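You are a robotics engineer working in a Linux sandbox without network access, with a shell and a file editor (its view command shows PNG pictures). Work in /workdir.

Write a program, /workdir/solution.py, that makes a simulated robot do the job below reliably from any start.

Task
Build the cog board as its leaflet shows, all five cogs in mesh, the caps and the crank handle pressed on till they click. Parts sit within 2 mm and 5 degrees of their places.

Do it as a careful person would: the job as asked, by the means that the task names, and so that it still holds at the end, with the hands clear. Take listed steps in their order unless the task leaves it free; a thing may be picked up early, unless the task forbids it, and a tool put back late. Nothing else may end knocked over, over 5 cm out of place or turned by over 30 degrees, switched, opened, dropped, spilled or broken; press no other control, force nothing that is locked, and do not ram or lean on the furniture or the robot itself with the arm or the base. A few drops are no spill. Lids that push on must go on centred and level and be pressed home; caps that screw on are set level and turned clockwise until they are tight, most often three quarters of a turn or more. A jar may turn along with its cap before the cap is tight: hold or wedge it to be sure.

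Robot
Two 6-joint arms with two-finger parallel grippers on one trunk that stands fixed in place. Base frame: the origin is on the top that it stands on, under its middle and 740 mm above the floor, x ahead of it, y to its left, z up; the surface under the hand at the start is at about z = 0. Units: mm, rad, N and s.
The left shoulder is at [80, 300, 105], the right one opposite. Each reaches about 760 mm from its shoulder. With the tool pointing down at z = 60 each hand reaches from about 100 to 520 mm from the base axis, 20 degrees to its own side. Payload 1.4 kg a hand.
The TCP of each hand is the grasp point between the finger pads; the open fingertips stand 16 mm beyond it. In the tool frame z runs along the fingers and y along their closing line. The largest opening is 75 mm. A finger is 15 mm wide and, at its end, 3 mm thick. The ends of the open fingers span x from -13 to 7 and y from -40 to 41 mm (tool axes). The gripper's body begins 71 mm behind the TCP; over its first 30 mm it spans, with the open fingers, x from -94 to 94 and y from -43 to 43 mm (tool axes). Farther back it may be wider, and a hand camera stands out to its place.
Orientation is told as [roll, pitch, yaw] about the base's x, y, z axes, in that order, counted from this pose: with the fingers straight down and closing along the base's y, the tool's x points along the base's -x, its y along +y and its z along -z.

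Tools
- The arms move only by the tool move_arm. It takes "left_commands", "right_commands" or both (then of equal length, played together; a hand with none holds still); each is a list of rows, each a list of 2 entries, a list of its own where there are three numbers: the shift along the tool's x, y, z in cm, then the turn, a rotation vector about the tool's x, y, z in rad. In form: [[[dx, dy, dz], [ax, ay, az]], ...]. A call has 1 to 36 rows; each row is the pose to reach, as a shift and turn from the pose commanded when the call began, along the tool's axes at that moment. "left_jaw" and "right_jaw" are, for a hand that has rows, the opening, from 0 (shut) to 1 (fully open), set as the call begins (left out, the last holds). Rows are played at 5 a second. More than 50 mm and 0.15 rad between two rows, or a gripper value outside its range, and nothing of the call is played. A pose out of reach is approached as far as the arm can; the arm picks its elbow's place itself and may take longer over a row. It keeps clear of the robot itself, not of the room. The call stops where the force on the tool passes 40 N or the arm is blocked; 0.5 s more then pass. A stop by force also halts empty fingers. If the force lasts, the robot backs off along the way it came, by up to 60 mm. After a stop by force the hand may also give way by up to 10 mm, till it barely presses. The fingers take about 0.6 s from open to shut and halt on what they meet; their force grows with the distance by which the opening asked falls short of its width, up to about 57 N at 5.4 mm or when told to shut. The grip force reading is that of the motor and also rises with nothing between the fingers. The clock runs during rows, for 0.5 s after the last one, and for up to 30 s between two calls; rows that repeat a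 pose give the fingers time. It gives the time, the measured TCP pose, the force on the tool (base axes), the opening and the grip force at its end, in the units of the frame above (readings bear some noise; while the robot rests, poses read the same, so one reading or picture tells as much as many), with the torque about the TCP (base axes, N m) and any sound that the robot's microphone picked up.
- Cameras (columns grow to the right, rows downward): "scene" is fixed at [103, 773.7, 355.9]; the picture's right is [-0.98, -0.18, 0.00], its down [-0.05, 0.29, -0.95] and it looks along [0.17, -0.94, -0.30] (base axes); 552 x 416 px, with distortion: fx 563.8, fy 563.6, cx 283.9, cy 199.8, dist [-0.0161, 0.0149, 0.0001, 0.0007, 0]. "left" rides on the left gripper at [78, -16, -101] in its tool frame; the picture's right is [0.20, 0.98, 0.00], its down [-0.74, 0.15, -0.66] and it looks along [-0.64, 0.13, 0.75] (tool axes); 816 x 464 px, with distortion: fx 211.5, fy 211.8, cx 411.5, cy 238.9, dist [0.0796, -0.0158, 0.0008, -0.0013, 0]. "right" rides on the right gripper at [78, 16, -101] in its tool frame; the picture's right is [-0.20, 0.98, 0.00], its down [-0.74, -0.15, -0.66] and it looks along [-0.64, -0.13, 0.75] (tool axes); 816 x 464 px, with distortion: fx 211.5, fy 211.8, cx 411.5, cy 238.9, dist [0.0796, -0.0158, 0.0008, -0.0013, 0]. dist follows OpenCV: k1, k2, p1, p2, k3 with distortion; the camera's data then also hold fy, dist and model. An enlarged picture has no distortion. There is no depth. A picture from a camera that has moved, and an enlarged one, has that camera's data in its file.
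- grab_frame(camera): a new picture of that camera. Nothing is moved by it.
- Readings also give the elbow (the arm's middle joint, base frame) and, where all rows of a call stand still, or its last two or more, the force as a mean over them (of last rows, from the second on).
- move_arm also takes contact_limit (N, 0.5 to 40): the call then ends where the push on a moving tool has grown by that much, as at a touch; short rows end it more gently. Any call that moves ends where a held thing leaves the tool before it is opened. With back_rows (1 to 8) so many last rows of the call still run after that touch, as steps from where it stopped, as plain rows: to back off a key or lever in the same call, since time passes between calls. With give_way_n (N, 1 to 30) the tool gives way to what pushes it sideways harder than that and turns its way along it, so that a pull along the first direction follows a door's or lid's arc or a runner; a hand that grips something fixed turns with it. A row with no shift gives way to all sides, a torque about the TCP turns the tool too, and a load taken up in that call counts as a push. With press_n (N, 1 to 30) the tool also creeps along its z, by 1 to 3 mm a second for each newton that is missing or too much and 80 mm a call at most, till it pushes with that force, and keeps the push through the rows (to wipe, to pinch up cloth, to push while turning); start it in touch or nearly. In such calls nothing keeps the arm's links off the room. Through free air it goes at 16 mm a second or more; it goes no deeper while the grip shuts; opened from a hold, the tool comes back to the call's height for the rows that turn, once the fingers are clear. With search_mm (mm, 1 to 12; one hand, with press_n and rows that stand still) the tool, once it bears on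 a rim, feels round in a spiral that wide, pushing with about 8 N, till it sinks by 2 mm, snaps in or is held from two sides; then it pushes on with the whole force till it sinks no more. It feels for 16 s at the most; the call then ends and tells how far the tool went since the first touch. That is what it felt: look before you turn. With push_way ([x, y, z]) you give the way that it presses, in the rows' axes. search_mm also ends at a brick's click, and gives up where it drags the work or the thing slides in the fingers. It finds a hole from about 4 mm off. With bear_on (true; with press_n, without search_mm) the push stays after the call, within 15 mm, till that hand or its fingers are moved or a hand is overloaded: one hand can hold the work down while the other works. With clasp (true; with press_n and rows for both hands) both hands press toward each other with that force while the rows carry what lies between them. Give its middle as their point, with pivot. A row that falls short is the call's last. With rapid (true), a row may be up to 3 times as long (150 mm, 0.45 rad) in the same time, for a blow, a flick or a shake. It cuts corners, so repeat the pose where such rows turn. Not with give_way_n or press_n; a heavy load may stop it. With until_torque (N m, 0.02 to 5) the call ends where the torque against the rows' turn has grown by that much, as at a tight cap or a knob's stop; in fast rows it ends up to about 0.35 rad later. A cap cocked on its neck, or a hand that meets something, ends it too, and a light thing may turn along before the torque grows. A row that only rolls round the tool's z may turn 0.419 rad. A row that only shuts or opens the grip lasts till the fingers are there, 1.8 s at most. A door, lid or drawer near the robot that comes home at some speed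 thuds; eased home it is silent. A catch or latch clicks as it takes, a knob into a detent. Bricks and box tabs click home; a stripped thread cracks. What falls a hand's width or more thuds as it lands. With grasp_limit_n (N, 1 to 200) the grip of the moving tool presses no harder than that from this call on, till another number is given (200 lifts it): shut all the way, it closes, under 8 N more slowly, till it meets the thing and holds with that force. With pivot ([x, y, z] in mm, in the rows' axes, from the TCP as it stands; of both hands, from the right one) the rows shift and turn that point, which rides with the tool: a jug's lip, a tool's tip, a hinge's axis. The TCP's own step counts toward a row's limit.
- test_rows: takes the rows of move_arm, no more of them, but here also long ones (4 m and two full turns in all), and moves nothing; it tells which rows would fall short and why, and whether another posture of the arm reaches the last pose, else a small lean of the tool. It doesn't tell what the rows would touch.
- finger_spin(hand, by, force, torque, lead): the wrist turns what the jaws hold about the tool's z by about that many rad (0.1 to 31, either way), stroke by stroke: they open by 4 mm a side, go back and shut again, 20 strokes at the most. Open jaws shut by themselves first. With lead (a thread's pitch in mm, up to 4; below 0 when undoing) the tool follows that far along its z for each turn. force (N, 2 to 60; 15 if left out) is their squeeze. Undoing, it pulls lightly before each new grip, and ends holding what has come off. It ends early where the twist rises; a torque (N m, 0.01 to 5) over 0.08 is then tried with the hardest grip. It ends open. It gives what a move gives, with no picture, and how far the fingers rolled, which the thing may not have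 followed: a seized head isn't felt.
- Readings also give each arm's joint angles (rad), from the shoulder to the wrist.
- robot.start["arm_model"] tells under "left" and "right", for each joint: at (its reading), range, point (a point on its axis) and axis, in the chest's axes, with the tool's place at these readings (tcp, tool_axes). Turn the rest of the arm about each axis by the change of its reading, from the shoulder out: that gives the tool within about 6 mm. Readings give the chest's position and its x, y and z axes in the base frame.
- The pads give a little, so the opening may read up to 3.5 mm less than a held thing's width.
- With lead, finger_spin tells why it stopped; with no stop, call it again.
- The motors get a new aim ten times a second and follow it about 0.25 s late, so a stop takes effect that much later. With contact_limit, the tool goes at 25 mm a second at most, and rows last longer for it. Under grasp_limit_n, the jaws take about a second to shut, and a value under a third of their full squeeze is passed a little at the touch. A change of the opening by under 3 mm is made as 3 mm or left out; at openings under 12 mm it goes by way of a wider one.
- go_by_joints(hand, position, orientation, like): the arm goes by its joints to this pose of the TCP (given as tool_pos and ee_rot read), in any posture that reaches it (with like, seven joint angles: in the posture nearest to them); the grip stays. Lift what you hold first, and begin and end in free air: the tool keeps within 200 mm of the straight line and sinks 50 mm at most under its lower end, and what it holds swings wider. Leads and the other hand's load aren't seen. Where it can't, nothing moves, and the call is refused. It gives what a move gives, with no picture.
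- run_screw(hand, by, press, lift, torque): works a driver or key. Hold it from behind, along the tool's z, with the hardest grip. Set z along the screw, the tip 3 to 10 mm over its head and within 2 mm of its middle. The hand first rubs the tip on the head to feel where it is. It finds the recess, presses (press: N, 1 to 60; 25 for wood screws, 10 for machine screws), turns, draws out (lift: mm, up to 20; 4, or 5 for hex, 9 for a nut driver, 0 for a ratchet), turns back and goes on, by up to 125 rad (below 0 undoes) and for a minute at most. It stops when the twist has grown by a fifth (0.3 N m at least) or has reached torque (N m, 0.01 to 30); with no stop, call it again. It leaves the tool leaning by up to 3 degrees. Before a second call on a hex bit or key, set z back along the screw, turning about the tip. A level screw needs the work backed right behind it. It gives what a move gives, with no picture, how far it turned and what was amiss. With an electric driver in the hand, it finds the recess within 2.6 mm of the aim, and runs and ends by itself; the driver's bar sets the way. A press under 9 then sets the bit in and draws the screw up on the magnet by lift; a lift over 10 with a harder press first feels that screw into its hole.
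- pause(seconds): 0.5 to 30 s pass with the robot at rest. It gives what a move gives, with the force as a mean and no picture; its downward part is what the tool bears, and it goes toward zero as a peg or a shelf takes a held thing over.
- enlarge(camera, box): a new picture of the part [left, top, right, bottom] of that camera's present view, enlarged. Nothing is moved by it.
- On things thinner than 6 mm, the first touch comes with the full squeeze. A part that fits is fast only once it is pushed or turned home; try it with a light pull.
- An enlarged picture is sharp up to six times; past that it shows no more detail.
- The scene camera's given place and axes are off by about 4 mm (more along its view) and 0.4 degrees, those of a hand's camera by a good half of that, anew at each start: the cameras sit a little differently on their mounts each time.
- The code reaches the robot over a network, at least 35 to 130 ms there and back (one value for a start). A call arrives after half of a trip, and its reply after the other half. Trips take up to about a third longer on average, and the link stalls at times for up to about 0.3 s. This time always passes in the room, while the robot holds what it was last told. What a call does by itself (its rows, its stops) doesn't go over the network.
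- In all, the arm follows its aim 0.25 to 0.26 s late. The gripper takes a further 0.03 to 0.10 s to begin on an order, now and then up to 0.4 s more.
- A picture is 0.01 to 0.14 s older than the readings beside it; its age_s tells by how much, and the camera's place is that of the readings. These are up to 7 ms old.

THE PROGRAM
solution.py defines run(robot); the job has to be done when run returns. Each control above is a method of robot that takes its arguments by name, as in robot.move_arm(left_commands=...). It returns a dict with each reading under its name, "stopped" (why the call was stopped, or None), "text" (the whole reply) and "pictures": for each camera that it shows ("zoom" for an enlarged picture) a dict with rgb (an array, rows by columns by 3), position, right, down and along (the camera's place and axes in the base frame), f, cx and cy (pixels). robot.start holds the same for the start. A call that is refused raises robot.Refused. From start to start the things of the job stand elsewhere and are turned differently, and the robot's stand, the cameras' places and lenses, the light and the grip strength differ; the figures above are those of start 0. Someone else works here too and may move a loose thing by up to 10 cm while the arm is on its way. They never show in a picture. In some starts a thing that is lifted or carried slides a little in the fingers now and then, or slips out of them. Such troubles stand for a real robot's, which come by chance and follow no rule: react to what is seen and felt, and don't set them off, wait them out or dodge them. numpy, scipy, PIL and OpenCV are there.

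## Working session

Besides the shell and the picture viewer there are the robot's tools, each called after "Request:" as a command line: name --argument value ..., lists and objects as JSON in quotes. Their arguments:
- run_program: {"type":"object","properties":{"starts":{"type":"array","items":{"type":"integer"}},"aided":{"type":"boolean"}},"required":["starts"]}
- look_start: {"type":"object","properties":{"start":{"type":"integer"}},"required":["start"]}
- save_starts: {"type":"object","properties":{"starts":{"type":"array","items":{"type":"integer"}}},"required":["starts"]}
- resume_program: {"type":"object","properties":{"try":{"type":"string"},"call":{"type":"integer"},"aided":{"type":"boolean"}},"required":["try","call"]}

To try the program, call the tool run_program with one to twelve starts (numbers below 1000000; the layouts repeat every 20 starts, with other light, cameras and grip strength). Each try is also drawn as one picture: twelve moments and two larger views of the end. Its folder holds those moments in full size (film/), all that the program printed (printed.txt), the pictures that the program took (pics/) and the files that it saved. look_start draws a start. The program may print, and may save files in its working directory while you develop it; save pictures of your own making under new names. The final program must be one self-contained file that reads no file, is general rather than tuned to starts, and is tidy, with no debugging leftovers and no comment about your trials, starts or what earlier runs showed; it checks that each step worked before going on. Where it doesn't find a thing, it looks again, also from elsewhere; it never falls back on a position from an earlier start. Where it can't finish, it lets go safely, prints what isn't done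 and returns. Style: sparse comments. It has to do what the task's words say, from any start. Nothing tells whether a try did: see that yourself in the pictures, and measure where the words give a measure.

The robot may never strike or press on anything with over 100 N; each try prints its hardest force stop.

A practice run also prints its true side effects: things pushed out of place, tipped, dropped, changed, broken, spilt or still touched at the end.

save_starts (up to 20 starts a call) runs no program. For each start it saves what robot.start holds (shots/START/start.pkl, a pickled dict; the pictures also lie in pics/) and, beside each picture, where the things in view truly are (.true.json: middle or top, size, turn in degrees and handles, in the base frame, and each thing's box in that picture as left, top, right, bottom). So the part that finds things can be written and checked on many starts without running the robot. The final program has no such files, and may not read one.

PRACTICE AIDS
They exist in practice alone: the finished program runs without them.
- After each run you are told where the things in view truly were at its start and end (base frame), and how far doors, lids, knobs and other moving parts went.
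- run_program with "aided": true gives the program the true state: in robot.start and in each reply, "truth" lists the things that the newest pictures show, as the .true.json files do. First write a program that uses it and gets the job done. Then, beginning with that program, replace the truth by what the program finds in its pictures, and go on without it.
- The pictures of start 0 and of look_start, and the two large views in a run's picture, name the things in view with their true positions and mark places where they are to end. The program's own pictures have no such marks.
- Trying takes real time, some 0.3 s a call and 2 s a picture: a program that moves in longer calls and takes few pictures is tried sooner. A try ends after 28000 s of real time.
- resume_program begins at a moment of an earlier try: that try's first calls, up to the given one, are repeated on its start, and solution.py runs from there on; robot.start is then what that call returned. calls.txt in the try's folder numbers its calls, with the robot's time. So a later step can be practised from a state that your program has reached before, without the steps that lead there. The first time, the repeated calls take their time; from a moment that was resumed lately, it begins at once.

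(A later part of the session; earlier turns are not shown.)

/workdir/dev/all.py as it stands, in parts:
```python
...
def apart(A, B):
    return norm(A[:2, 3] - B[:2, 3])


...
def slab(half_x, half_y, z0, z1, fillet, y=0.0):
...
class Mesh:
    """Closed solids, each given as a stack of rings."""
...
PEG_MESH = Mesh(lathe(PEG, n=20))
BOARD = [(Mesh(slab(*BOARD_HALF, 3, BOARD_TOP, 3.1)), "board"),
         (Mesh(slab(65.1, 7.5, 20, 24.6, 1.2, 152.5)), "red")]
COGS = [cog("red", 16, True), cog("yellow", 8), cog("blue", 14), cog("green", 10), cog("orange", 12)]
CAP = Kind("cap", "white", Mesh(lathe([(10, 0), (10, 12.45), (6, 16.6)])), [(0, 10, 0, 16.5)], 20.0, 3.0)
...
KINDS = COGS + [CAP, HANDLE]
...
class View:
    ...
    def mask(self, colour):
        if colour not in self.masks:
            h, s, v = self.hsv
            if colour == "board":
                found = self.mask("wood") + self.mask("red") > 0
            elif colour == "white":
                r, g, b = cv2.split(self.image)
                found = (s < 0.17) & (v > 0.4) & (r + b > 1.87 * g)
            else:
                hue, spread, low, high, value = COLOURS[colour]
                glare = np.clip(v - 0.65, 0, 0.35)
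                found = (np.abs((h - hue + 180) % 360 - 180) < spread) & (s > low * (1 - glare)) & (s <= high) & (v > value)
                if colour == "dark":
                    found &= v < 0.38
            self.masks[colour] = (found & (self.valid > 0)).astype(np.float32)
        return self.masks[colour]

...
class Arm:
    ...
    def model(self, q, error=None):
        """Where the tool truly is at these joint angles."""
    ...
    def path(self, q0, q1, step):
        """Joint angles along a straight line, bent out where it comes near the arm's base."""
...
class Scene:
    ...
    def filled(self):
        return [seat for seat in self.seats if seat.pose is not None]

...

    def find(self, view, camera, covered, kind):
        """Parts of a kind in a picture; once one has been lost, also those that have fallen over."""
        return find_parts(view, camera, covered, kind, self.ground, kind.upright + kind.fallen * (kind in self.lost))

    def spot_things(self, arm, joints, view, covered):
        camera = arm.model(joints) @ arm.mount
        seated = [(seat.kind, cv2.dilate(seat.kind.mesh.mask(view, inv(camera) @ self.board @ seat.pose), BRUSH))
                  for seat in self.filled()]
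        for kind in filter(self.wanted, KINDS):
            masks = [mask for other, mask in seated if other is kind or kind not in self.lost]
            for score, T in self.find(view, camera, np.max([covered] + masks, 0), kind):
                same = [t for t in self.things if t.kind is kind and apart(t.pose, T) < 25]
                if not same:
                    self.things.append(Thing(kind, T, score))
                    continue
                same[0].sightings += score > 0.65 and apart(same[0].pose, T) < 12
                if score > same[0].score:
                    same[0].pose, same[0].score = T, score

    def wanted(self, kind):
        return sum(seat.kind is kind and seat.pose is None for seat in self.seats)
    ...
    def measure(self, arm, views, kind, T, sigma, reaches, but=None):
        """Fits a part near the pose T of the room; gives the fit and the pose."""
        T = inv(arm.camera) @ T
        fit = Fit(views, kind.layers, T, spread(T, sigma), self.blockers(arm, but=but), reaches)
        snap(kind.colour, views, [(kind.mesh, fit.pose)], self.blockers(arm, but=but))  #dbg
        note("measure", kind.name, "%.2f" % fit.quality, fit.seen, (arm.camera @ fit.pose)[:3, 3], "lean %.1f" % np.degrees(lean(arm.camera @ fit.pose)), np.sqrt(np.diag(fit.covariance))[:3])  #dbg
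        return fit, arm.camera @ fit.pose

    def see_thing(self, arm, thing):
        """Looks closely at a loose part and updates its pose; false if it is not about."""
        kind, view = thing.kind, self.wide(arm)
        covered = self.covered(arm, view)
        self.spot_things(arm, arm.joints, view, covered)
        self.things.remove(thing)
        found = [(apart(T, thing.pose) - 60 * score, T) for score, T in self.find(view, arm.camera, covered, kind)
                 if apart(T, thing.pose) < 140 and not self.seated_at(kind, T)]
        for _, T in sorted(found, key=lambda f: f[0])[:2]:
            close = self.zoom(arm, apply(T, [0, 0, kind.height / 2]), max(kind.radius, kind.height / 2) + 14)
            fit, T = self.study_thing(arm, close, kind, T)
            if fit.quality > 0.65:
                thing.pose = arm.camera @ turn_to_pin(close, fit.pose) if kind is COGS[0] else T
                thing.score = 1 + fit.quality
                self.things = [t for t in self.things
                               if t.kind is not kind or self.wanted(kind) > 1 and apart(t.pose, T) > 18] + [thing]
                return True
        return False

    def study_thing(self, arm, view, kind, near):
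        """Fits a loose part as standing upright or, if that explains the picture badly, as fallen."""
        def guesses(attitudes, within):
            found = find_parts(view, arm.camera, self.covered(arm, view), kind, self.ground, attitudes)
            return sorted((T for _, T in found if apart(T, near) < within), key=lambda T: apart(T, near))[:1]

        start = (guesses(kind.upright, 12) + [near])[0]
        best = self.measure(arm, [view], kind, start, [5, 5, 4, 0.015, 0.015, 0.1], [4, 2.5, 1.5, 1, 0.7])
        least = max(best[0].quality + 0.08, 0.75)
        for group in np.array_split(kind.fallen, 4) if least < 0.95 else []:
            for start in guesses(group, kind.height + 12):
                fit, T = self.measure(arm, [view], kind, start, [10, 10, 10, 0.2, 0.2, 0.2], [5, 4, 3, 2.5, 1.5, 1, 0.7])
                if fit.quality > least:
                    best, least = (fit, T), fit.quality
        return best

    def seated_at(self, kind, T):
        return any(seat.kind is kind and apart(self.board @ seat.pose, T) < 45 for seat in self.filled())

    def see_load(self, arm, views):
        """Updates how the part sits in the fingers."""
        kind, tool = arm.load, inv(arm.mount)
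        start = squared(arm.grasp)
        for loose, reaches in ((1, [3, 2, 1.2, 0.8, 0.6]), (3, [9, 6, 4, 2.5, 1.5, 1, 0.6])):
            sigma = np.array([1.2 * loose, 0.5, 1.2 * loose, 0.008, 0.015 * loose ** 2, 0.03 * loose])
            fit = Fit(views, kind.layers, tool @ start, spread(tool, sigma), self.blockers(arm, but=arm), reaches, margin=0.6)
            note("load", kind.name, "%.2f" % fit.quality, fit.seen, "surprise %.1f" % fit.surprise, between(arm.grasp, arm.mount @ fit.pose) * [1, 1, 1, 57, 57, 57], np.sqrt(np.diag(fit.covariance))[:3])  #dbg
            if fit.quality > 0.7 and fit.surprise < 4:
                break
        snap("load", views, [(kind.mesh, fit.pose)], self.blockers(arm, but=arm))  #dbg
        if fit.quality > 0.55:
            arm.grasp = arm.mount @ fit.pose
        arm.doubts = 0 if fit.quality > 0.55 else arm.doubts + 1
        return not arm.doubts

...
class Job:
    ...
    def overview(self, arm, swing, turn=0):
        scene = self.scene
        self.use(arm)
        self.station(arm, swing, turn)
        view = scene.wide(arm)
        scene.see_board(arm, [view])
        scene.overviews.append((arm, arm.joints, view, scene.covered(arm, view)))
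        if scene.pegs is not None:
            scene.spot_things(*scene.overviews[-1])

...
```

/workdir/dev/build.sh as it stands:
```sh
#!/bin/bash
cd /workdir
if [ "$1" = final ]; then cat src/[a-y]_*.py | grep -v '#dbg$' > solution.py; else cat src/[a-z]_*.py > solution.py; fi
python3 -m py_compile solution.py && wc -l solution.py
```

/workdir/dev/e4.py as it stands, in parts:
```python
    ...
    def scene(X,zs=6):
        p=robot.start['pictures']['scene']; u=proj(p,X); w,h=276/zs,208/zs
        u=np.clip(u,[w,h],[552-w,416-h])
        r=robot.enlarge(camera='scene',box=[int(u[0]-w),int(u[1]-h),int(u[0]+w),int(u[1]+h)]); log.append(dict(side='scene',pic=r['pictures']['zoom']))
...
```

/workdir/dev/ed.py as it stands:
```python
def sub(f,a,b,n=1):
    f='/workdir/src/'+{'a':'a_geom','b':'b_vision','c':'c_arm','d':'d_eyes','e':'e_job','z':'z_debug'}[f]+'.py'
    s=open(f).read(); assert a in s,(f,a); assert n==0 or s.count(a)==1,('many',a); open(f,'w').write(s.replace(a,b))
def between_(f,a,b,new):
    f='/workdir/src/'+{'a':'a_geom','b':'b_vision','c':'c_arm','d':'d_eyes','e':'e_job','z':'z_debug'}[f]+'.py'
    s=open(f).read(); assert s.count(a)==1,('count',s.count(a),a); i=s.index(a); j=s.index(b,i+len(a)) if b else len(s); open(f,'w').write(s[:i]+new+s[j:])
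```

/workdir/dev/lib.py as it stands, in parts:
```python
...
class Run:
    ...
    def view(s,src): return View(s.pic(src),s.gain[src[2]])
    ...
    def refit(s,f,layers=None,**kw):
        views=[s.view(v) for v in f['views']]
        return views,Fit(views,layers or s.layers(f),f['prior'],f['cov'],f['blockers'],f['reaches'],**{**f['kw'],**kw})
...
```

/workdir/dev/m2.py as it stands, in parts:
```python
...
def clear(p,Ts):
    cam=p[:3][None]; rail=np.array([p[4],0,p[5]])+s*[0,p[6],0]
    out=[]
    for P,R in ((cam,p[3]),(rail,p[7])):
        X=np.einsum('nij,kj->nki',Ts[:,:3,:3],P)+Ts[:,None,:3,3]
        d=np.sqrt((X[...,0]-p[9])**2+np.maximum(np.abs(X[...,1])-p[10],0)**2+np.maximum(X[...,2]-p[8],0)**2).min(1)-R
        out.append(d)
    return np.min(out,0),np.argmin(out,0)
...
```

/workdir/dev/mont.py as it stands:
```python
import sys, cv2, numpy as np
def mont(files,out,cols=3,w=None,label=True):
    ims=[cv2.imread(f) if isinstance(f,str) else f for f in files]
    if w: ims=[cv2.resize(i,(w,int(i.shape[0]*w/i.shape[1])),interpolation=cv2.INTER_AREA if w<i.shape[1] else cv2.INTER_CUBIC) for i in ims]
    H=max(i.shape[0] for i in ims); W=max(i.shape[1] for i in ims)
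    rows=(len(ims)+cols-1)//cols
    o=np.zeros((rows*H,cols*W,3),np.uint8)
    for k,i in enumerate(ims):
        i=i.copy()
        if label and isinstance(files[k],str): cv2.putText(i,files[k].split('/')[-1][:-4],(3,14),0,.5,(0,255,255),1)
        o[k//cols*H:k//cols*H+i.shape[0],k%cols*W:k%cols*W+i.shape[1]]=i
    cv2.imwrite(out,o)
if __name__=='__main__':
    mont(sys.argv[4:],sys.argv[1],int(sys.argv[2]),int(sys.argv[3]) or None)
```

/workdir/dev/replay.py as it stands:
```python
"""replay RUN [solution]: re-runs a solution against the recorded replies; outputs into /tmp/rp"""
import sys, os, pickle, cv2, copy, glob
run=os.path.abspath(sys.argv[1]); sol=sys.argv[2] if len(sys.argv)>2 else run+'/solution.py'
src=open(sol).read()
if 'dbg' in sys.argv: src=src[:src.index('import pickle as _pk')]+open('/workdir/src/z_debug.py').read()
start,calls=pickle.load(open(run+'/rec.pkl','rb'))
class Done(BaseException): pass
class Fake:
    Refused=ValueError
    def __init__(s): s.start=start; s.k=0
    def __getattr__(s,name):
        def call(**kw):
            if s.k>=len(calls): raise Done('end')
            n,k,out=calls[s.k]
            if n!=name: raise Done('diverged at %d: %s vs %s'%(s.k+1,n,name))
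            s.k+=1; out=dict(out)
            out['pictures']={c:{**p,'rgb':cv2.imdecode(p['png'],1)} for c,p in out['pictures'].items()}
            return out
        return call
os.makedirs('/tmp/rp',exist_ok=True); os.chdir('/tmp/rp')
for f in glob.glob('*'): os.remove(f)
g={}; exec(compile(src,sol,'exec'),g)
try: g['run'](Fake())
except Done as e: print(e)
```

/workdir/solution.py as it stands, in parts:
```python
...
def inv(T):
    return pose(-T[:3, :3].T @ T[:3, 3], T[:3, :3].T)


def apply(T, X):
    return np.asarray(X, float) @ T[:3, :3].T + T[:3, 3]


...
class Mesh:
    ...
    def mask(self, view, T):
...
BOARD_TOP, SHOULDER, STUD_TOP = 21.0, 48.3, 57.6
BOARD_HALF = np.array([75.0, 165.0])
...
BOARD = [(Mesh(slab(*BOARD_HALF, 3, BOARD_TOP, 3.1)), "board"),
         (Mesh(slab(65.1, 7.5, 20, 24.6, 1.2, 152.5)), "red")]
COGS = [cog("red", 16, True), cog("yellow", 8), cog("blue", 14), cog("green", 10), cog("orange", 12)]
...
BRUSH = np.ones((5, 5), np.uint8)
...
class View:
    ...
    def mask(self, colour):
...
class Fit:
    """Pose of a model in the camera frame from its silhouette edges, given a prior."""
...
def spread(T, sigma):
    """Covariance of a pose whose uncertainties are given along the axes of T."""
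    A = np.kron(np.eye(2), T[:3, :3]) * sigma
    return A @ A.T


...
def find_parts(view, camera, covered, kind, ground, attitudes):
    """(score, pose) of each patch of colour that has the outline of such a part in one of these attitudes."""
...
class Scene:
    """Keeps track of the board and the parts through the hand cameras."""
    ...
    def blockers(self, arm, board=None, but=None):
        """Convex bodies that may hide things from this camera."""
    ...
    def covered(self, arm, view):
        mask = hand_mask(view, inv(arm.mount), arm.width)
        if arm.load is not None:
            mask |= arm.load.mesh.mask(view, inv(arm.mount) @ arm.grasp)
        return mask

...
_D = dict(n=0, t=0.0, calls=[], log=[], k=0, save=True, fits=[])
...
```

View /workdir/dev/m.png

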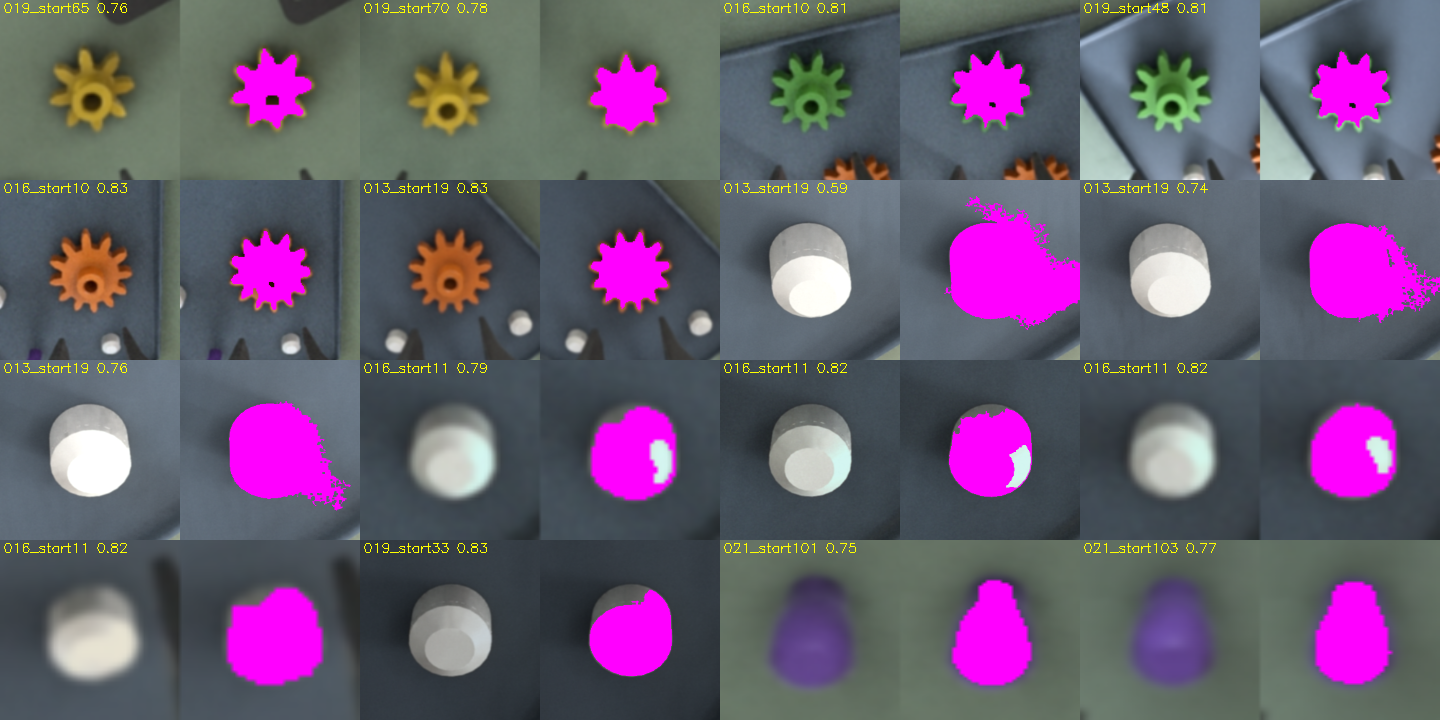

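```bash
cd /workdir/dev; cat > t12.py <<'EOF'
from lib import *
rows=pickle.load(open('crops.pkl','rb'))
A={}
for name,n,z,c,im,m,valid in rows:
    if c!='white' or not z: continue
    im=im.astype(np.float32); v=im.max(2); bl=(im[...,2]-im[...,0])/(v+1)
    inn=(cv2.erode(m,np.ones((9,9),np.uint8))>0)&(v>100); out=(cv2.dilate(m,np.ones((15,15),np.uint8))==0)&(v>90)&(im[...,0]+im[...,2]>1.87*im[...,1])
    A.setdefault(name[9:],[]).append((np.percentile(bl[inn],90),np.percentile(bl[inn],50),np.percentile(bl[out],10) if out.sum()>1500 else 1,np.median(v[out])/255 if out.sum()>1500 else 0))
for k,a in A.items():
    a=np.array(a); print(k,'%.2f %.2f | %.2f %.2f'%(a[:,0].max(),a[:,1].max(),a[:,2].min(),a[:,3].max()),end=' ;; ')
EOF
python3 t12.py
```

```text
103 0.04 0.04 | 0.14 0.38 ;; 101 0.00 -0.02 | 0.17 0.45 ;; 104 0.11 0.07 | 0.17 0.65 ;; 102 -0.00 -0.02 | 0.18 0.41 ;; 100 0.02 0.00 | 0.18 0.41 ;; 70 -0.01 -0.03 | 0.18 0.39 ;; 69 0.00 -0.01 | 0.17 0.36 ;; 67 0.01 0.00 | 0.19 0.49 ;; 65 0.03 0.01 | 0.18 0.41 ;; 64 0.01 -0.01 | 0.18 0.47 ;; 63 0.00 -0.01 | 0.15 0.38 ;; 62 0.01 -0.00 | 0.17 0.42 ;; 48 0.06 0.03 | 0.20 0.49 ;; 33 0.02 -0.02 | 0.19 0.37 ;; 39 0.03 0.00 | 0.18 0.50 ;; 28 0.00 -0.01 | 0.16 0.39 ;; 18 0.03 -0.00 | 0.16 0.42 ;; 17 0.00 -0.03 | 0.17 0.50 ;; 14 0.05 0.02 | 0.19 0.38 ;; 13 0.00 -0.02 | 0.18 0.37 ;; 7 -0.00 -0.07 | 0.16 0.41 ;; 6 0.05 0.03 | 0.18 0.39 ;; 5 -0.01 -0.04 | 0.20 0.49 ;; 4 -0.01 -0.03 | 0.16 0.47 ;; 3 -0.01 -0.06 | 0.17 0.42 ;; 2 0.02 0.00 | 0.19 0.40 ;; 1 0.03 -0.00 | 0.19 0.39 ;; 0 0.04 0.00 | 0.20 0.50 ;; 9 0.01 -0.01 | 0.19 0.39 ;; 15 0.01 -0.01 | 0.19 0.38 ;; 11 0.06 -0.02 | 0.17 0.40 ;; 10 0.04 0.02 | 0.20 0.39 ;; 12 0.05 0.01 | 0.19 0.41 ;; 19 0.01 -0.00 | 0.16 0.47 ;; 16 0.02 -0.01 | 0.17 0.43 ;; 8 -0.00 -0.03 | 0.18 0.38 ;;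 
```

```bash
cd /workdir/dev; cat > /tmp/p.py <<'EOF'
import sys; sys.path.insert(0,'/workdir/dev')
from ed import *
sub('b','found = (s < 0.17) & (v > 0.4) & (r + b > 1.87 * g)','found = (s < 0.17) & (v > 0.4) & (r + b > 1.87 * g) & ((b < 1.13 * r) | (v > 0.75))')
EOF
python3 /tmp/p.py; python3 t11.py | grep white; cat > t13.py <<'EOF'
from lib import *
R=Run('021_start105')
F=[f for f in R.fits if f['by']=='study_thing' and f['n']>55]
for reaches in ([5,4,3,2.5,1.5,1,.7],[8,8,6,6,5,4,4,3,3,2.5,2,1.5,1,.7],[12,12,12,8,8,6,6,5,4,4,3,3,2.5,2,1.5,1,.7],[5,5,5,4,4,4,3,3,3,2.5,2,1.5,1,.7]):
    out={}
    for f in F:
        if len(f['reaches'])<7: continue
        v,fit=R.refit({**f,'reaches':reaches}); out.setdefault(f['n'],[]).append(round(fit.quality,2))
    print(reaches,[max(q) for q in out.values()],sum(x>.8 for q in out.values() for x in q))
EOF
python3 t13.py
```

```text
white 384 [0.79 0.84 0.86 0.88 0.95] [('016/11', 286), ('016/11', 286), ('016/11', 311)]
[5, 4, 3, 2.5, 1.5, 1, 0.7] [np.float64(0.31), np.float64(0.79), np.float64(0.52), np.float64(0.65), np.float64(0.21), np.float64(0.76), np.float64(0.27), np.float64(0.25), np.float64(0.76), np.float64(0.26)] 0
[8, 8, 6, 6, 5, 4, 4, 3, 3, 2.5, 2, 1.5, 1, 0.7] [np.float64(0.24), np.float64(0.26), np.float64(0.96), np.float64(0.23), np.float64(0.23), np.float64(0.25), np.float64(0.27), np.float64(0.24), np.float64(0.26), np.float64(0.27)] 2
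[12, 12, 12, 8, 8, 6, 6, 5, 4, 4, 3, 3, 2.5, 2, 1.5, 1, 0.7] [np.float64(0.95), np.float64(0.24), np.float64(0.96), np.float64(0.25), np.float64(0.23), np.float64(0.24), np.float64(0.28), np.float64(0.26), np.float64(0.23), np.float64(0.28)] 3
[5, 5, 5, 4, 4, 4, 3, 3, 3, 2.5, 2, 1.5, 1, 0.7] [np.float64(0.26), np.float64(0.96), np.float64(0.96), np.float64(0.95), np.float64(0.21), np.float64(0.96), np.float64(0.29), np.float64(0.25), np.float64(0.96), np.float64(0.28)] 6
```

```bash
cd /workdir/dev; cp ../runs/021_start105/solution.py /tmp/s105.py; cat >> /tmp/s105.py <<'EOF'

_L=[]
_st=Scene.study_thing
def _st2(s,arm,view,kind,near):
    _L.append(dict(src=view.src,camera=arm.camera,covered=s.covered(arm,view),board=s.board,near=near,blockers=s.blockers(arm),n=_D['n']))
    _pk.dump(_L,open('/tmp/study105.pkl','wb'))
    return _st(s,arm,view,kind,near)
Scene.study_thing=_st2
EOF
time python3 replay.py ../runs/021_start105 /tmp/s105.py | tail -3
cat > t14.py <<'EOF'
from lib import *
R=Run('021_start105'); L=pickle.load(open('/tmp/study105.pkl','rb')); kind=COGS[0]
for strip in (0,1):
  res=[]
  for e in L[1:]:
    v=R.view(e['src']); cam=e['camera']; cov=e['covered']; board=e['board']
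    if strip: cov=cov|cv2.dilate(BOARD[1][0].mask(v,inv(cam)@board),BRUSH)
    ground=lambda p: BOARD_TOP if (np.abs(apply(inv(board),p)[:2])<BOARD_HALF).all() else 2.0
    qs=[]
    for group in np.array_split(kind.fallen,4):
        for sc,T in find_parts(v,cam,cov,kind,ground,group)[:1]:
            T=inv(cam)@T
            qs.append((round(sc,2),round(Fit([v],kind.layers,T,spread(T,[10,10,10,.2,.2,.2]),e['blockers'],[5,5,5,4,4,4,3,3,3,2.5,2,1.5,1,.7]).quality,2)))
    res.append(' '.join('%.2f/%.2f'%q for q in qs))
  print(strip); print('\n'.join(res))
EOF
time python3 t14.py
```

```text
the red cog has slipped out
calls 50 cpu 6
diverged at 51: move_arm vs go_by_joints
0
0.84/0.99 0.81/0.99 0.84/0.99 0.84/0.99
1
0.84/0.99 0.81/0.99 0.84/0.99 0.84/0.99
real	0m5.403s
user	0m5.496s
sys	0m0.222s

real	0m1.059s
user	0m1.228s
sys	0m0.044s
```

```bash
cd /workdir/dev; sed -i 's|os.makedirs(./tmp/rp.,exist_ok=True); os.chdir(./tmp/rp.)|W="/tmp/rp_"+os.path.basename(run)[4:]; os.makedirs(W,exist_ok=True); os.chdir(W)|' replay.py; time python3 replay.py ../runs/021_start105 /tmp/s105.py | tail -2; time python3 t14.py
```

```text
Not done: red cog, yellow cog, blue cog, green cog, orange cog, cap over the red cog, cap over the yellow cog, cap over the blue cog, cap over the green cog, cap over the orange cog, handle
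calls 127 cpu 20
0
0.84/0.99 0.81/0.99 0.84/0.99 0.84/0.99
0.65/0.20 0.69/0.25 0.69/0.26 0.70/0.25
0.65/0.23 0.69/0.24 0.68/0.96 0.70/0.25
0.67/0.22 0.71/0.96 0.72/0.96 0.71/0.24
0.65/0.24 0.70/0.23 0.69/0.95 0.70/0.23
0.64/0.20 0.63/0.17 0.62/0.16 0.63/0.21
0.65/0.23 0.69/0.24 0.68/0.96 0.70/0.24
0.65/0.28 0.68/0.29 0.69/0.26 0.69/0.25
0.63/0.22 0.68/0.23 0.69/0.24 0.67/0.25
0.65/0.24 0.69/0.24 0.68/0.96 0.69/0.24
0.64/0.28 0.68/0.28 0.69/0.23 0.69/0.26
1
0.84/0.99 0.81/0.99 0.84/0.99 0.84/0.99
0.82/0.95 0.89/0.96 0.88/0.95 0.82/0.95
0.82/0.95 0.89/0.96 0.88/0.95 0.82/0.95
0.81/0.96 0.88/0.96 0.89/0.96 0.85/0.95
0.83/0.95 0.89/0.95 0.89/0.95 0.82/0.95
0.80/0.26 0.81/0.26 0.83/0.94 0.81/0.30
0.82/0.96 0.89/0.95 0.88/0.95 0.82/0.95
0.80/0.96 0.87/0.97 0.89/0.97 0.85/0.96
0.83/0.93 0.88/0.93 0.87/0.93 0.80/0.93
0.82/0.96 0.89/0.96 0.88/0.96 0.82/0.97
0.80/0.95 0.87/0.95 0.89/0.95 0.85/0.95
real	0m20.001s
user	0m20.126s
sys	0m0.361s

real	0m8.399s
user	0m8.592s
sys	0m0.105s
```

```bash
cd /workdir; cat > /tmp/p.py <<'EOF'
import sys; sys.path.insert(0,'/workdir/dev')
from ed import *
between_('d','    def find(self','                same = [t for','''    def find(self, view, camera, covered, kind, attitudes=None):
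        """Loose parts of a kind in a picture; once one has been lost, also those that have fallen over."""
        lost, board = kind in self.lost, inv(camera) @ self.board
        known = [(seat.kind.mesh, board @ seat.pose) for seat in self.filled() if seat.kind is kind or not lost]
        for mesh, T in known + [(STRIP, board)] * (kind.colour == "red"):
            covered = covered | cv2.dilate(mesh.mask(view, T), BRUSH)
        return find_parts(view, camera, covered, kind, self.ground, attitudes or kind.upright + kind.fallen * lost)

    def spot_things(self, arm, joints, view, covered):
        for kind in filter(self.wanted, KINDS):
            for score, T in self.find(view, arm.model(joints) @ arm.mount, covered, kind):
''')
sub('d','''                    same[0].pose, same[0].score = T, score
''','''                    same[0].pose, same[0].score = T, score
        view.masks.clear()
''')
sub('d','''                 if apart(T, thing.pose) < 140 and not self.seated_at(kind, T)]''','''                 if apart(T, thing.pose) < 140]''')
between_('d','    def seated_at(','    def see_load(','')
sub('d','found = find_parts(view, arm.camera, self.covered(arm, view), kind, self.ground, attitudes)','found = self.find(view, arm.camera, self.covered(arm, view), kind, list(attitudes))')
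sub('d','''                fit, T = self.measure(arm, [view], kind, start, [10, 10, 10, 0.2, 0.2, 0.2], [5, 4, 3, 2.5, 1.5, 1, 0.7])''',
'''                fit, T = self.measure(arm, [view], kind, start, [10] * 3 + [0.2] * 3, [5, 5, 4, 4, 3, 3, 2, 1.5, 1, 0.7])''')
between_('b','BOARD = [(Mesh','COGS = [','''STRIP = Mesh(slab(65.1, 7.5, 20, 24.6, 1.2, 152.5))
BOARD = [(Mesh(slab(*BOARD_HALF, 3, BOARD_TOP, 3.1)), "board"), (STRIP, "red")]
''')
sub('e','''        scene.overviews.append((arm, arm.joints, view, scene.covered(arm, view)))''','''        scene.overviews = scene.overviews[-17:] + [(arm, arm.joints, view, scene.covered(arm, view))]''')
EOF
python3 /tmp/p.py && dev/build.sh; rm -rf runs/00* runs/01[0-5]*/pics; du -sh runs
```

```text
1865 solution.py
5.5G	runs
```

Request:
run_program --starts '[100,102,104,105]'

```text
start 100: the program ran to its end; ended at 1210 s after 1080 calls; force stops 23, the hardest at 43 N; side effects: none; picture: runs/023_start100/film.png
truly, at the start (base frame, mm): cog board middle [290.0, -130.0, 29.0], turned -90.0 degrees; red cog middle [275.0, 150.0, 17.0], turned 142.0 degrees; yellow cog middle [255.0, -380.0, 17.0], turned -154.0 degrees; blue cog middle [405.0, 145.0, 17.0], turned 68.0 degrees; orange cog middle [345.0, -390.0, 17.0], turned -6.0 degrees; white peg cap middle [250.0, 237.0, 13.0], turned -90.0 degrees; white peg cap middle [310.0, 237.0, 13.0], turned -90.0 degrees; white peg cap middle [370.0, 237.0, 13.0], turned -90.0 degrees; white peg cap middle [345.0, -480.0, 13.0], turned -90.0 degrees; white peg cap middle [428.0, -385.0, 13.0], turned -90.0 degrees; purple crank handle middle [428.0, -475.0, 27.0], turned -90.0 degrees; big cog tray middle [340.0, 175.0, 6.0], turned -90.0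 degrees; small cog tray middle [340.0, -430.0, 6.0], turned -90.0 degrees; cog board leaflet middle [598.0, -23.0, 133.0], turned -90.0 degrees
truly, at the end (base frame, mm): cog board middle [290.0, -130.0, 29.0], turned -90.0 degrees; red cog middle [281.0, -39.0, 34.0], turned -90.0 degrees; yellow cog middle [310.0, -93.0, 34.0], turned -73.0 degrees; blue cog middle [282.0, -141.0, 34.0], turned 46.0 degrees; green cog middle [314.0, -192.0, 34.0], turned 30.0 degrees; orange cog middle [286.0, -242.0, 34.0], turned 10.0 degrees; white peg cap middle [282.0, -141.0, 57.0], turned -171.0 degrees; white peg cap middle [310.0, -93.0, 58.0], turned -163.0 degrees; white peg cap middle [281.0, -39.0, 57.0], turned -179.0 degrees; white peg cap middle [286.0, -241.0, 57.0], turned -31.0 degrees; white peg cap middle [314.0, -193.0, 57.0], turned -69.0 degrees; purple crank handle middle [280.0, -65.0, 56.0], turned -12.0 degrees; small cog tray middle [340.0, -430.0, 6.0], turned -90.0 degrees; big cog tray middle [340.0, 175.0, 6.0], turned -90.0 degrees
d in row 3 (right hand): the force on the tool passed its limit at 43 N (the readings are from after the stop); the commanded pose is now the measured one
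the right arm was stopped: stopped in row 3 (right hand): the force on the tool passed its limit at 42 N (the readings are from after the stop); the commanded pose is now the measured one
the right arm was stopped: stopped in row 3 (right hand): the force on the tool passed its limit at 43 N (the readings are from after the stop); the commanded pose is now the measured one
the right arm was stopped: stopped in row 2 (right hand): the force on the tool passed its limit at 42 N (the readings are from after the stop); the commanded pose is now the measured one
the right arm was stopped: stopped in row 3 (right hand): the force on the tool passed its limit at 43 N (the readings are from after the stop); the commanded pose is now the measured one
the right arm was stopped: stopped in row 2 (right hand): the force on the tool passed its limit at 42 N (the readings are from after the stop); the commanded pose is now the measured one
the right arm was stopped: stopped in row 3 (right hand): the force on the tool passed its limit at 42 N (the readings are from after the stop); the commanded pose is now the measured one
the right arm was stopped: stopped in row 3 (right hand): the force on the tool passed its limit at 43 N (the readings are from after the stop); the commanded pose is now the measured one
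the right arm was stopped: stopped in row 3 (right hand): the force on the tool passed its limit at 42 N (the readings are from after the stop); the commanded pose is now the measured one
the right arm was stopped: stopped in row 3 (right hand): the force on the tool passed its limit at 42 N (the readings are from after the stop); the commanded pose is now the measured one
the right arm was stopped: stopped in row 3 (right hand): the force on the tool passed its limit at 43 N (the readings are from after the stop); the commanded pose is now the measured one
the right arm was stopped: stopped in row 3 (right hand): the force on the tool passed its limit at 42 N (the readings are from after the stop); the commanded pose is now the measured one
test drop
the handle has slipped out
the right arm was stopped: stopped in row 3 (right hand): the force on the tool passed its limit at 41 N (the readings are from after the stop); the commanded pose is now the measured one
Not done: cap over the yellow cog
calls 1080 cpu 40

start 102: the program ran to its end; ended at 1335 s after 863 calls; force stops 0; side effects: none; picture: runs/023_start102/film.png
truly, at the start (base frame, mm): cog board middle [290.0, -130.0, 29.0], turned -90.0 degrees; red cog middle [275.0, 150.0, 17.0], turned 142.0 degrees; yellow cog middle [259.0, -473.0, 17.0], turned 162.0 degrees; blue cog middle [405.0, 145.0, 17.0], turned 68.0 degrees; green cog middle [149.0, -405.0, 13.0], turned 4.0 degrees; orange cog middle [353.0, -406.0, 17.0], turned -1.0 degrees; white peg cap middle [250.0, 237.0, 13.0], turned -90.0 degrees; white peg cap middle [310.0, 237.0, 13.0], turned -90.0 degrees; white peg cap middle [370.0, 237.0, 13.0], turned -90.0 degrees; white peg cap middle [360.0, -496.0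, 13.0], turned -85.0 degrees; white peg cap middle [435.0, -395.0, 13.0], turned -85.0 degrees; purple crank handle middle [443.0, -484.0, 27.0], turned -85.0 degrees; big cog tray middle [340.0, 175.0, 6.0], turned -90.0 degrees; small cog tray middle [351.0, -447.0, 6.0], turned -85.0 degrees; cog board leaflet middle [595.0, 16.0, 133.0], turned -93.0 degrees
truly, at the end (base frame, mm): cog board middle [290.0, -130.0, 29.0], turned -90.0 degrees; red cog middle [281.0, -39.0, 34.0], turned -91.0 degrees; yellow cog middle [309.0, -93.0, 34.0], turned -28.0 degrees; blue cog middle [282.0, -141.0, 34.0], turned 99.0 degrees; green cog middle [313.0, -193.0, 34.0], turned 26.0 degrees; orange cog middle [285.0, -241.0, 34.0], turned 13.0 degrees; white peg cap middle [281.0, -39.0, 57.0], turned -129.0 degrees; white peg cap middle [281.0, -141.0, 57.0], turned -150.0 degrees; white peg cap middle [309.0, -93.0, 57.0], turned -162.0 degrees; white peg cap middle [314.0, -193.0, 57.0], turned -34.0 degrees; white peg cap middle [378.0, -307.0, 10.0], turned -78.0 degrees; purple crank handle middle [280.0, -66.0, 56.0], turned -131.0 degrees; small cog tray middle [351.0, -447.0, 6.0], turned -85.0 degrees; big cog tray middle [340.0, 175.0, 6.0], turned -90.0 degrees
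truly, parts that move: posting box door turns from 0 (shut) to 110 (open) degrees: 0 at the start, 0 to 0 on the way, 0 at the end
scenario {'drop': {'2': [0.35, 115, 0, 0], '8': [0.3, 110, 1.1, 1.57], '10': [0.3, 120, 0.8, -1.57]}}
test drop
the blue cog has slipped out
the blue cog is not where it was
the blue cog is not where it was
the blue cog is not where it was
the blue cog is not where it was
the blue cog is not where it was
test drop
the cap has slipped out
the cap is not where it was
the cap is not where it was
the cap is out of reach
the cap is out of reach
the cap is out of reach
the cap is out of reach
the cap is out of reach
the cap is out of reach
the cap is out of reach
the cap is out of reach
test drop
the handle has slipped out
Not done: cap over the orange cog
calls 863 cpu 132

start 104: the program ran to its end; ended at 1046 s after 649 calls; force stops 0; side effects: none; picture: runs/023_start104/film.png
truly, at the start (base frame, mm): cog board middle [290.0, -230.0, 29.0], turned -90.0 degrees; red cog middle [275.0, 50.0, 17.0], turned 142.0 degrees; yellow cog middle [276.0, -598.0, 17.0], turned 129.0 degrees; blue cog middle [405.0, 45.0, 17.0], turned 68.0 degrees; green cog middle [109.0, -505.0, 13.0], turned 62.0 degrees; orange cog middle [353.0, -494.0, 17.0], turned 4.0 degrees; white peg cap middle [250.0, 137.0, 13.0], turned -90.0 degrees; white peg cap middle [310.0, 137.0, 13.0], turned -90.0 degrees; white peg cap middle [370.0, 137.0, 13.0], turned -90.0 degrees; white peg cap middle [368.0, -583.0, 13.0], turned -80.0 degrees; white peg cap middle [434.0, -476.0, 13.0], turned -80.0 degrees; purple crank handle middle [449.0, -564.0, 27.0], turned -80.0 degrees; small cog tray middle [355.0, -535.0, 6.0], turned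 -80.0 degrees; big cog tray middle [340.0, 75.0, 6.0], turned -90.0 degrees
truly, at the end (base frame, mm): cog board middle [290.0, -230.0, 29.0], turned -90.0 degrees; red cog middle [280.0, -139.0, 34.0], turned -92.0 degrees; yellow cog middle [309.0, -193.0, 34.0], turned -71.0 degrees; blue cog middle [281.0, -242.0, 34.0], turned 44.0 degrees; green cog middle [314.0, -293.0, 34.0], turned 105.0 degrees; orange cog middle [285.0, -342.0, 34.0], turned 37.0 degrees; white peg cap middle [282.0, -241.0, 57.0], turned -142.0 degrees; white peg cap middle [310.0, -193.0, 57.0], turned -131.0 degrees; white peg cap middle [281.0, -139.0, 57.0], turned -121.0 degrees; white peg cap middle [443.0, -432.0, 14.0], turned -95.0 degrees; white peg cap middle [314.0, -293.0, 57.0], turned -1.0 degrees; purple crank handle middle [336.0, -333.0, 36.0], turned -68.0 degrees; small cog tray middle [355.0, -535.0, 6.0], turned -80.0 degrees; big cog tray middle [340.0, 75.0, 6.0], turned -90.0 degrees
scenario {'drop': {'4': [0.75, 115, 0, 0], '9': [0.2, 110, 1.2, -1.0], '10': [0.6, 125, 0.3, 0]}}
test drop
the orange cog has slipped out
test drop
the cap has slipped out
the cap is not where it was
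the right arm fell short of its aim
the right arm was stopped: out of reach
the right arm was stopped: stopped in row 9 (right hand): the arm was blocked (forearm on something outside); the commanded pose is now the measured one
the right arm fell short of its aim
the right arm was stopped: stopped in row 9 (right hand): the arm was blocked (forearm on something outside); the commanded pose is now the measured one
the right arm was stopped: stopped in row 9 (right hand): the arm was blocked (forearm on something outside); the commanded pose is now the measured one
test drop
the handle has slipped out
the handle is out of reach
the handle is out of reach
the handle is out of reach
the handle is out of reach
the handle is out of reach
the handle is out of reach
the handle is out of reach
Not done: cap over the orange cog, handle
calls 649 cpu 98

start 105: the program ran to its end; ended at 612 s after 441 calls; force stops 0; side effects: none; picture: runs/023_start105/film.png
truly, at the start (base frame, mm): cog board middle [290.0, -130.0, 29.0], turned -90.0 degrees; red cog middle [275.0, 150.0, 17.0], turned 142.0 degrees; yellow cog middle [118.0, -423.0, 13.0], turned 165.0 degrees; blue cog middle [405.0, 145.0, 17.0], turned 68.0 degrees; green cog middle [184.0, -518.0, 13.0], turned -26.0 degrees; orange cog middle [360.0, -409.0, 17.0], turned -9.0 degrees; white peg cap middle [250.0, 237.0, 13.0], turned -90.0 degrees; white peg cap middle [310.0, 237.0, 13.0], turned -90.0 degrees; white peg cap middle [370.0, 237.0, 13.0], turned -90.0 degrees; white peg cap middle [356.0, -499.0, 13.0], turned -93.0 degrees; white peg cap middle [443.0, -408.0, 13.0], turned -93.0 degrees; purple crank handle middle [439.0, -498.0, 27.0], turned -93.0 degrees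; big cog tray middle [340.0, 175.0, 6.0], turned -90.0 degrees; small cog tray middle [353.0, -449.0, 6.0], turned -93.0 degrees; cog board leaflet middle [588.0, -14.0, 133.0], turned -90.0 degrees
truly, at the end (base frame, mm): cog board middle [290.0, -130.0, 29.0], turned -90.0 degrees; red cog middle [281.0, -39.0, 34.0], turned 45.0 degrees; yellow cog middle [310.0, -93.0, 34.0], turned -73.0 degrees; blue cog middle [282.0, -141.0, 34.0], turned 46.0 degrees; green cog middle [314.0, -193.0, 34.0], turned -6.0 degrees; orange cog middle [286.0, -242.0, 34.0], turned 11.0 degrees; white peg cap middle [281.0, -39.0, 57.0], turned -179.0 degrees; white peg cap middle [282.0, -141.0, 57.0], turned 69.0 degrees; white peg cap middle [310.0, -93.0, 57.0], turned 177.0 degrees; white peg cap middle [287.0, -242.0, 57.0], turned -43.0 degrees; white peg cap middle [314.0, -193.0, 57.0], turned 18.0 degrees; purple crank handle middle [299.0, -21.0, 56.0], turned 26.0 degrees; small cog tray middle [353.0, -449.0, 6.0], turned -93.0 degrees; big cog tray middle [339.0, 175.0, 6.0], turned -90.0 degrees
scenario {'drop': {'0': [0.55, 115, 0, 0], '5': [0.3, 100, 1.2, 0.7]}, 'blind': {'3': 3}}
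test drop
the red cog has slipped out
out of the left arm's reach
test drop
the cap has slipped out
The cog board is built.
calls 441 cpu 30
```

```bash
cd /workdir; d=runs/023_start100; awk '/===== cap over the yellow/{f=1} f' $d/log.txt | cut -c1-150 | grep -v "board" | head -44;  awk '/===== handle/{f=1} f' $d/log.txt | cut -c1-150 | grep -E "press|engaged|snap"; grep -B1 "snap" $d/log.txt | grep press | cut -c1-100
```

```text
[307 341s] ===== cap over the yellow cog
[307 341s] route cap 2.1 left 15 0.30 [276.06 184.94   2.  ]
[310 345s] measure cap 0.97 [151] [275.69 184.11   5.42] lean 0.1 [0.06 0.23 0.41]
[312 348s] measure cap 0.95 [185] [275.17 183.35   5.06] lean 0.0 [0.05 0.07 0.3 ]
[314 350s] grip cap 18.30 [ 3.11 -0.47 19.45]
[317 355s] load cap 0.91 [73] surprise 0.3 [-0.03  0.01 -0.38  0.   -0.06  0.06] [0.09 0.09 0.42]
[317 355s] miss [-0.07 -0.09 24.96]
[320 358s] load cap 0.90 [105] surprise 0.1 [-0.06 -0.02  0.07  0.   -0.04 -0.04] [0.08 0.08 0.36]
[320 358s] miss [-1.74  0.57 -5.94]
[323 359s] load cap 0.94 [101] surprise 0.1 [ 0.01  0.02 -0.05  0.01 -0.06 -0.02] [0.08 0.08 0.36]
[323 359s] miss [-1.53  0.16 -3.39]
[328 363s] settled [20.37 35.8  63.72] peg [19.59 36.96]
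[329 365s] dipped 6.7 [-0.9  1.7 -0.8]
[330 366s] dipped 6.7 [-0.7  0.4  0.9]
[331 367s] dipped -8.1 [-0.8  1.7  0.3]
[331 367s] engaged [20.03 36.61 50.5 ]
[332 368s] lower 49.3 0.00 [20.26 36.01 49.35] lean 0.4 [ 2.2 -3.4  2.4]
[333 370s] press 3 [20.24 36.07 48.56] [-0.2  0.6  2.1] []
[335 372s] REPLY None ['heard: snap'] 30.00
[341 384s] miss [-1.25  0.42 17.26]
[344 386s] miss [ 0.59 -0.6  -3.38]
[345 387s] settled [20.75 37.75 73.34] peg [19.59 36.96]
[346 389s] dipped 7.7 [-1.7 -0.3  2.8]
[347 390s] dipped 7.7 [-1.  -1.   3.4]
[348 392s] dipped 6.1 [-0.7 -0.2  4.8]
[349 393s] dipped 5.3 [-1.5 -0.8  5.5]
[349 393s] engaged [19.99 37.13 66.65]
[350 394s] press 5 [19.91 37.07 81.95] [-0.3 -0.8  4.9] []
[351 395s] press 10 [19.68 37.16 81.55] [ 0.4 -0.7 10. ] []
[352 396s] press 15 [19.37 37.68 81.37] [ 0.3 -0.9 14.2] []
[353 398s] press 19 [19.83 38.17 81.32] [-1.6 -1.1 18.1] []
[354 399s] press 23 [19.63 38.39 81.15] [-0.8 -0.7 22.5] []
[355 400s] press 27 [19.72 38.55 80.9 ] [-0.4 -1.9 26.9] []
[356 401s] press 30 [19.19 38.09 78.82] [-1.3 -1.5 28.9] []
[357 402s] press 33 [18.38 37.6  76.55] [-1.  -2.1 32.3] []
[358 404s] press 36 [18.29 37.61 76.38] [-0.8 -0.8 36. ] []
[359 405s] REPLY stopped in row 3 (right hand): the force on the tool passed its limit at 41 N (the readings are from after the stop); the commanded p
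[359 405s] press 39 [19.84 37.25 81.17] [ 0.1 -1.   1.6] ['stops so far: 1, the hardest at 41 N', 'stopped in row 3 (right hand): the force on the too
[360 406s] REPLY None ['stops so far: 1, the hardest at 41 N'] 0.00
[361 408s] REPLY None ['stops so far: 1, the hardest at 41 N'] 0.00
[363 410s] REPLY None ['stops so far: 1, the hardest at 41 N'] 0.00
[364 412s] REPLY None ['stops so far: 1, the hardest at 41 N'] 0.00
[366 412s] miss [-0.21 -1.81 14.67]
[367 414s] REPLY None ['stops so far: 1, the hardest at 41 N'] 0.00
[1046 1168s] engaged [-9.45 64.17 41.96]
[1048 1171s] press 3 [-9.31 64.16 34.34] [-0.8 -0.7  1.1] ['stops so far: 22, the hardest at 43 N']
[1065 1189s] engaged [-11.61  61.66  80.53]
[1066 1191s] press 5 [-13.18  59.99  95.36] [-0.5 -0.2  4.8] ['stops so far: 22, the hardest at 43 N']
[1067 1192s] press 10 [-13.32  60.13  95.36] [ 0.4 -0.4  9. ] ['stops so far: 22, the hardest at 43 N']
[1068 1193s] press 15 [-15.57  58.62  94.28] [-0.4 -0.2 14. ] ['stops so far: 22, the hardest at 43 N']
[1069 1194s] press 19 [-15.76  58.41  93.88] [ 0.5  0.2 19.7] ['stops so far: 22, the hardest at 43 N']
[1070 1195s] press 23 [-15.82  58.47  93.67] [-0.8 -0.4 22.1] ['stops so far: 22, the hardest at 43 N']
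[1071 1196s] press 27 [-16.87  57.39  92.32] [-1.2 -0.5 26.2] ['stops so far: 22, the hardest at 43 N']
[1072 1198s] press 30 [-17.25  56.95  89.53] [-0.6 -0.4 28.5] ['stops so far: 22, the hardest at 43 N']
[1073 1199s] press 33 [-17.24  56.95  89.23] [-1.5  0.2 33.1] ['stops so far: 22, the hardest at 43 N']
[1074 1200s] press 36 [-17.09  57.1   88.88] [-2.5 -1.6 35.3] ['stops so far: 22, the hardest at 43 N']
[1075 1201s] press 39 [-17.09  57.09  88.79] [-2.2 -1.9 37. ] ['stops so far: 22, the hardest at 43 N']
[1076 1202s] press 42 [-16.02  58.31  93.49] [-0.2 -0.7  1.6] ['heard: snap', 'stops so far: 23, the hardest at 43 N', 'stopped in row 3 (right hand):
[303 335s] press 10 [-8.68 91.29 48.94] [ 0.6 -1.2  9.6] []
[304 336s] press 13 [-8.55 91.11 47.46] [ 1.1 -0.7 12.3] ['heard: snap']
[333 370s] press 3 [20.24 36.07 48.56] [-0.2  0.6  2.1] []
[948 1042s] press 10 [ -8.56 -11.31  47.95] [ 0.3 -0.9  9.9] ['stops so far: 22, the hardest at 43 N
[949 1043s] press 13 [ -8.65 -10.99  46.55] [-0.4 -0.7 12.8] ['heard: snap', 'stops so far: 22, the 
[976 1077s] press 10 [ 23.89 -62.96  49.22] [ 0.4 -0.1  7.7] ['stops so far: 22, the hardest at 43 N
[977 1078s] press 13 [ 23.22 -63.42  47.89] [ 0.8  0.2 12.1] ['heard: snap', 'stops so far: 22, the 
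[1000 1106s] press 10 [  -4.03 -111.57   49.62] [-0.6  0.1  7.4] ['stops so far: 22, the hardest at 
[1001 1108s] press 13 [  -4.37 -111.67   48.41] [-0.4  0.  12. ] ['heard: snap', 'stops so far: 22, 
[1075 1201s] press 39 [-17.09  57.09  88.79] [-2.2 -1.9 37. ] ['stops so far: 22, the hardest at 43 
[1076 1202s] press 42 [-16.02  58.31  93.49] [-0.2 -0.7  1.6] ['heard: snap', 'stops so far: 23, the
```

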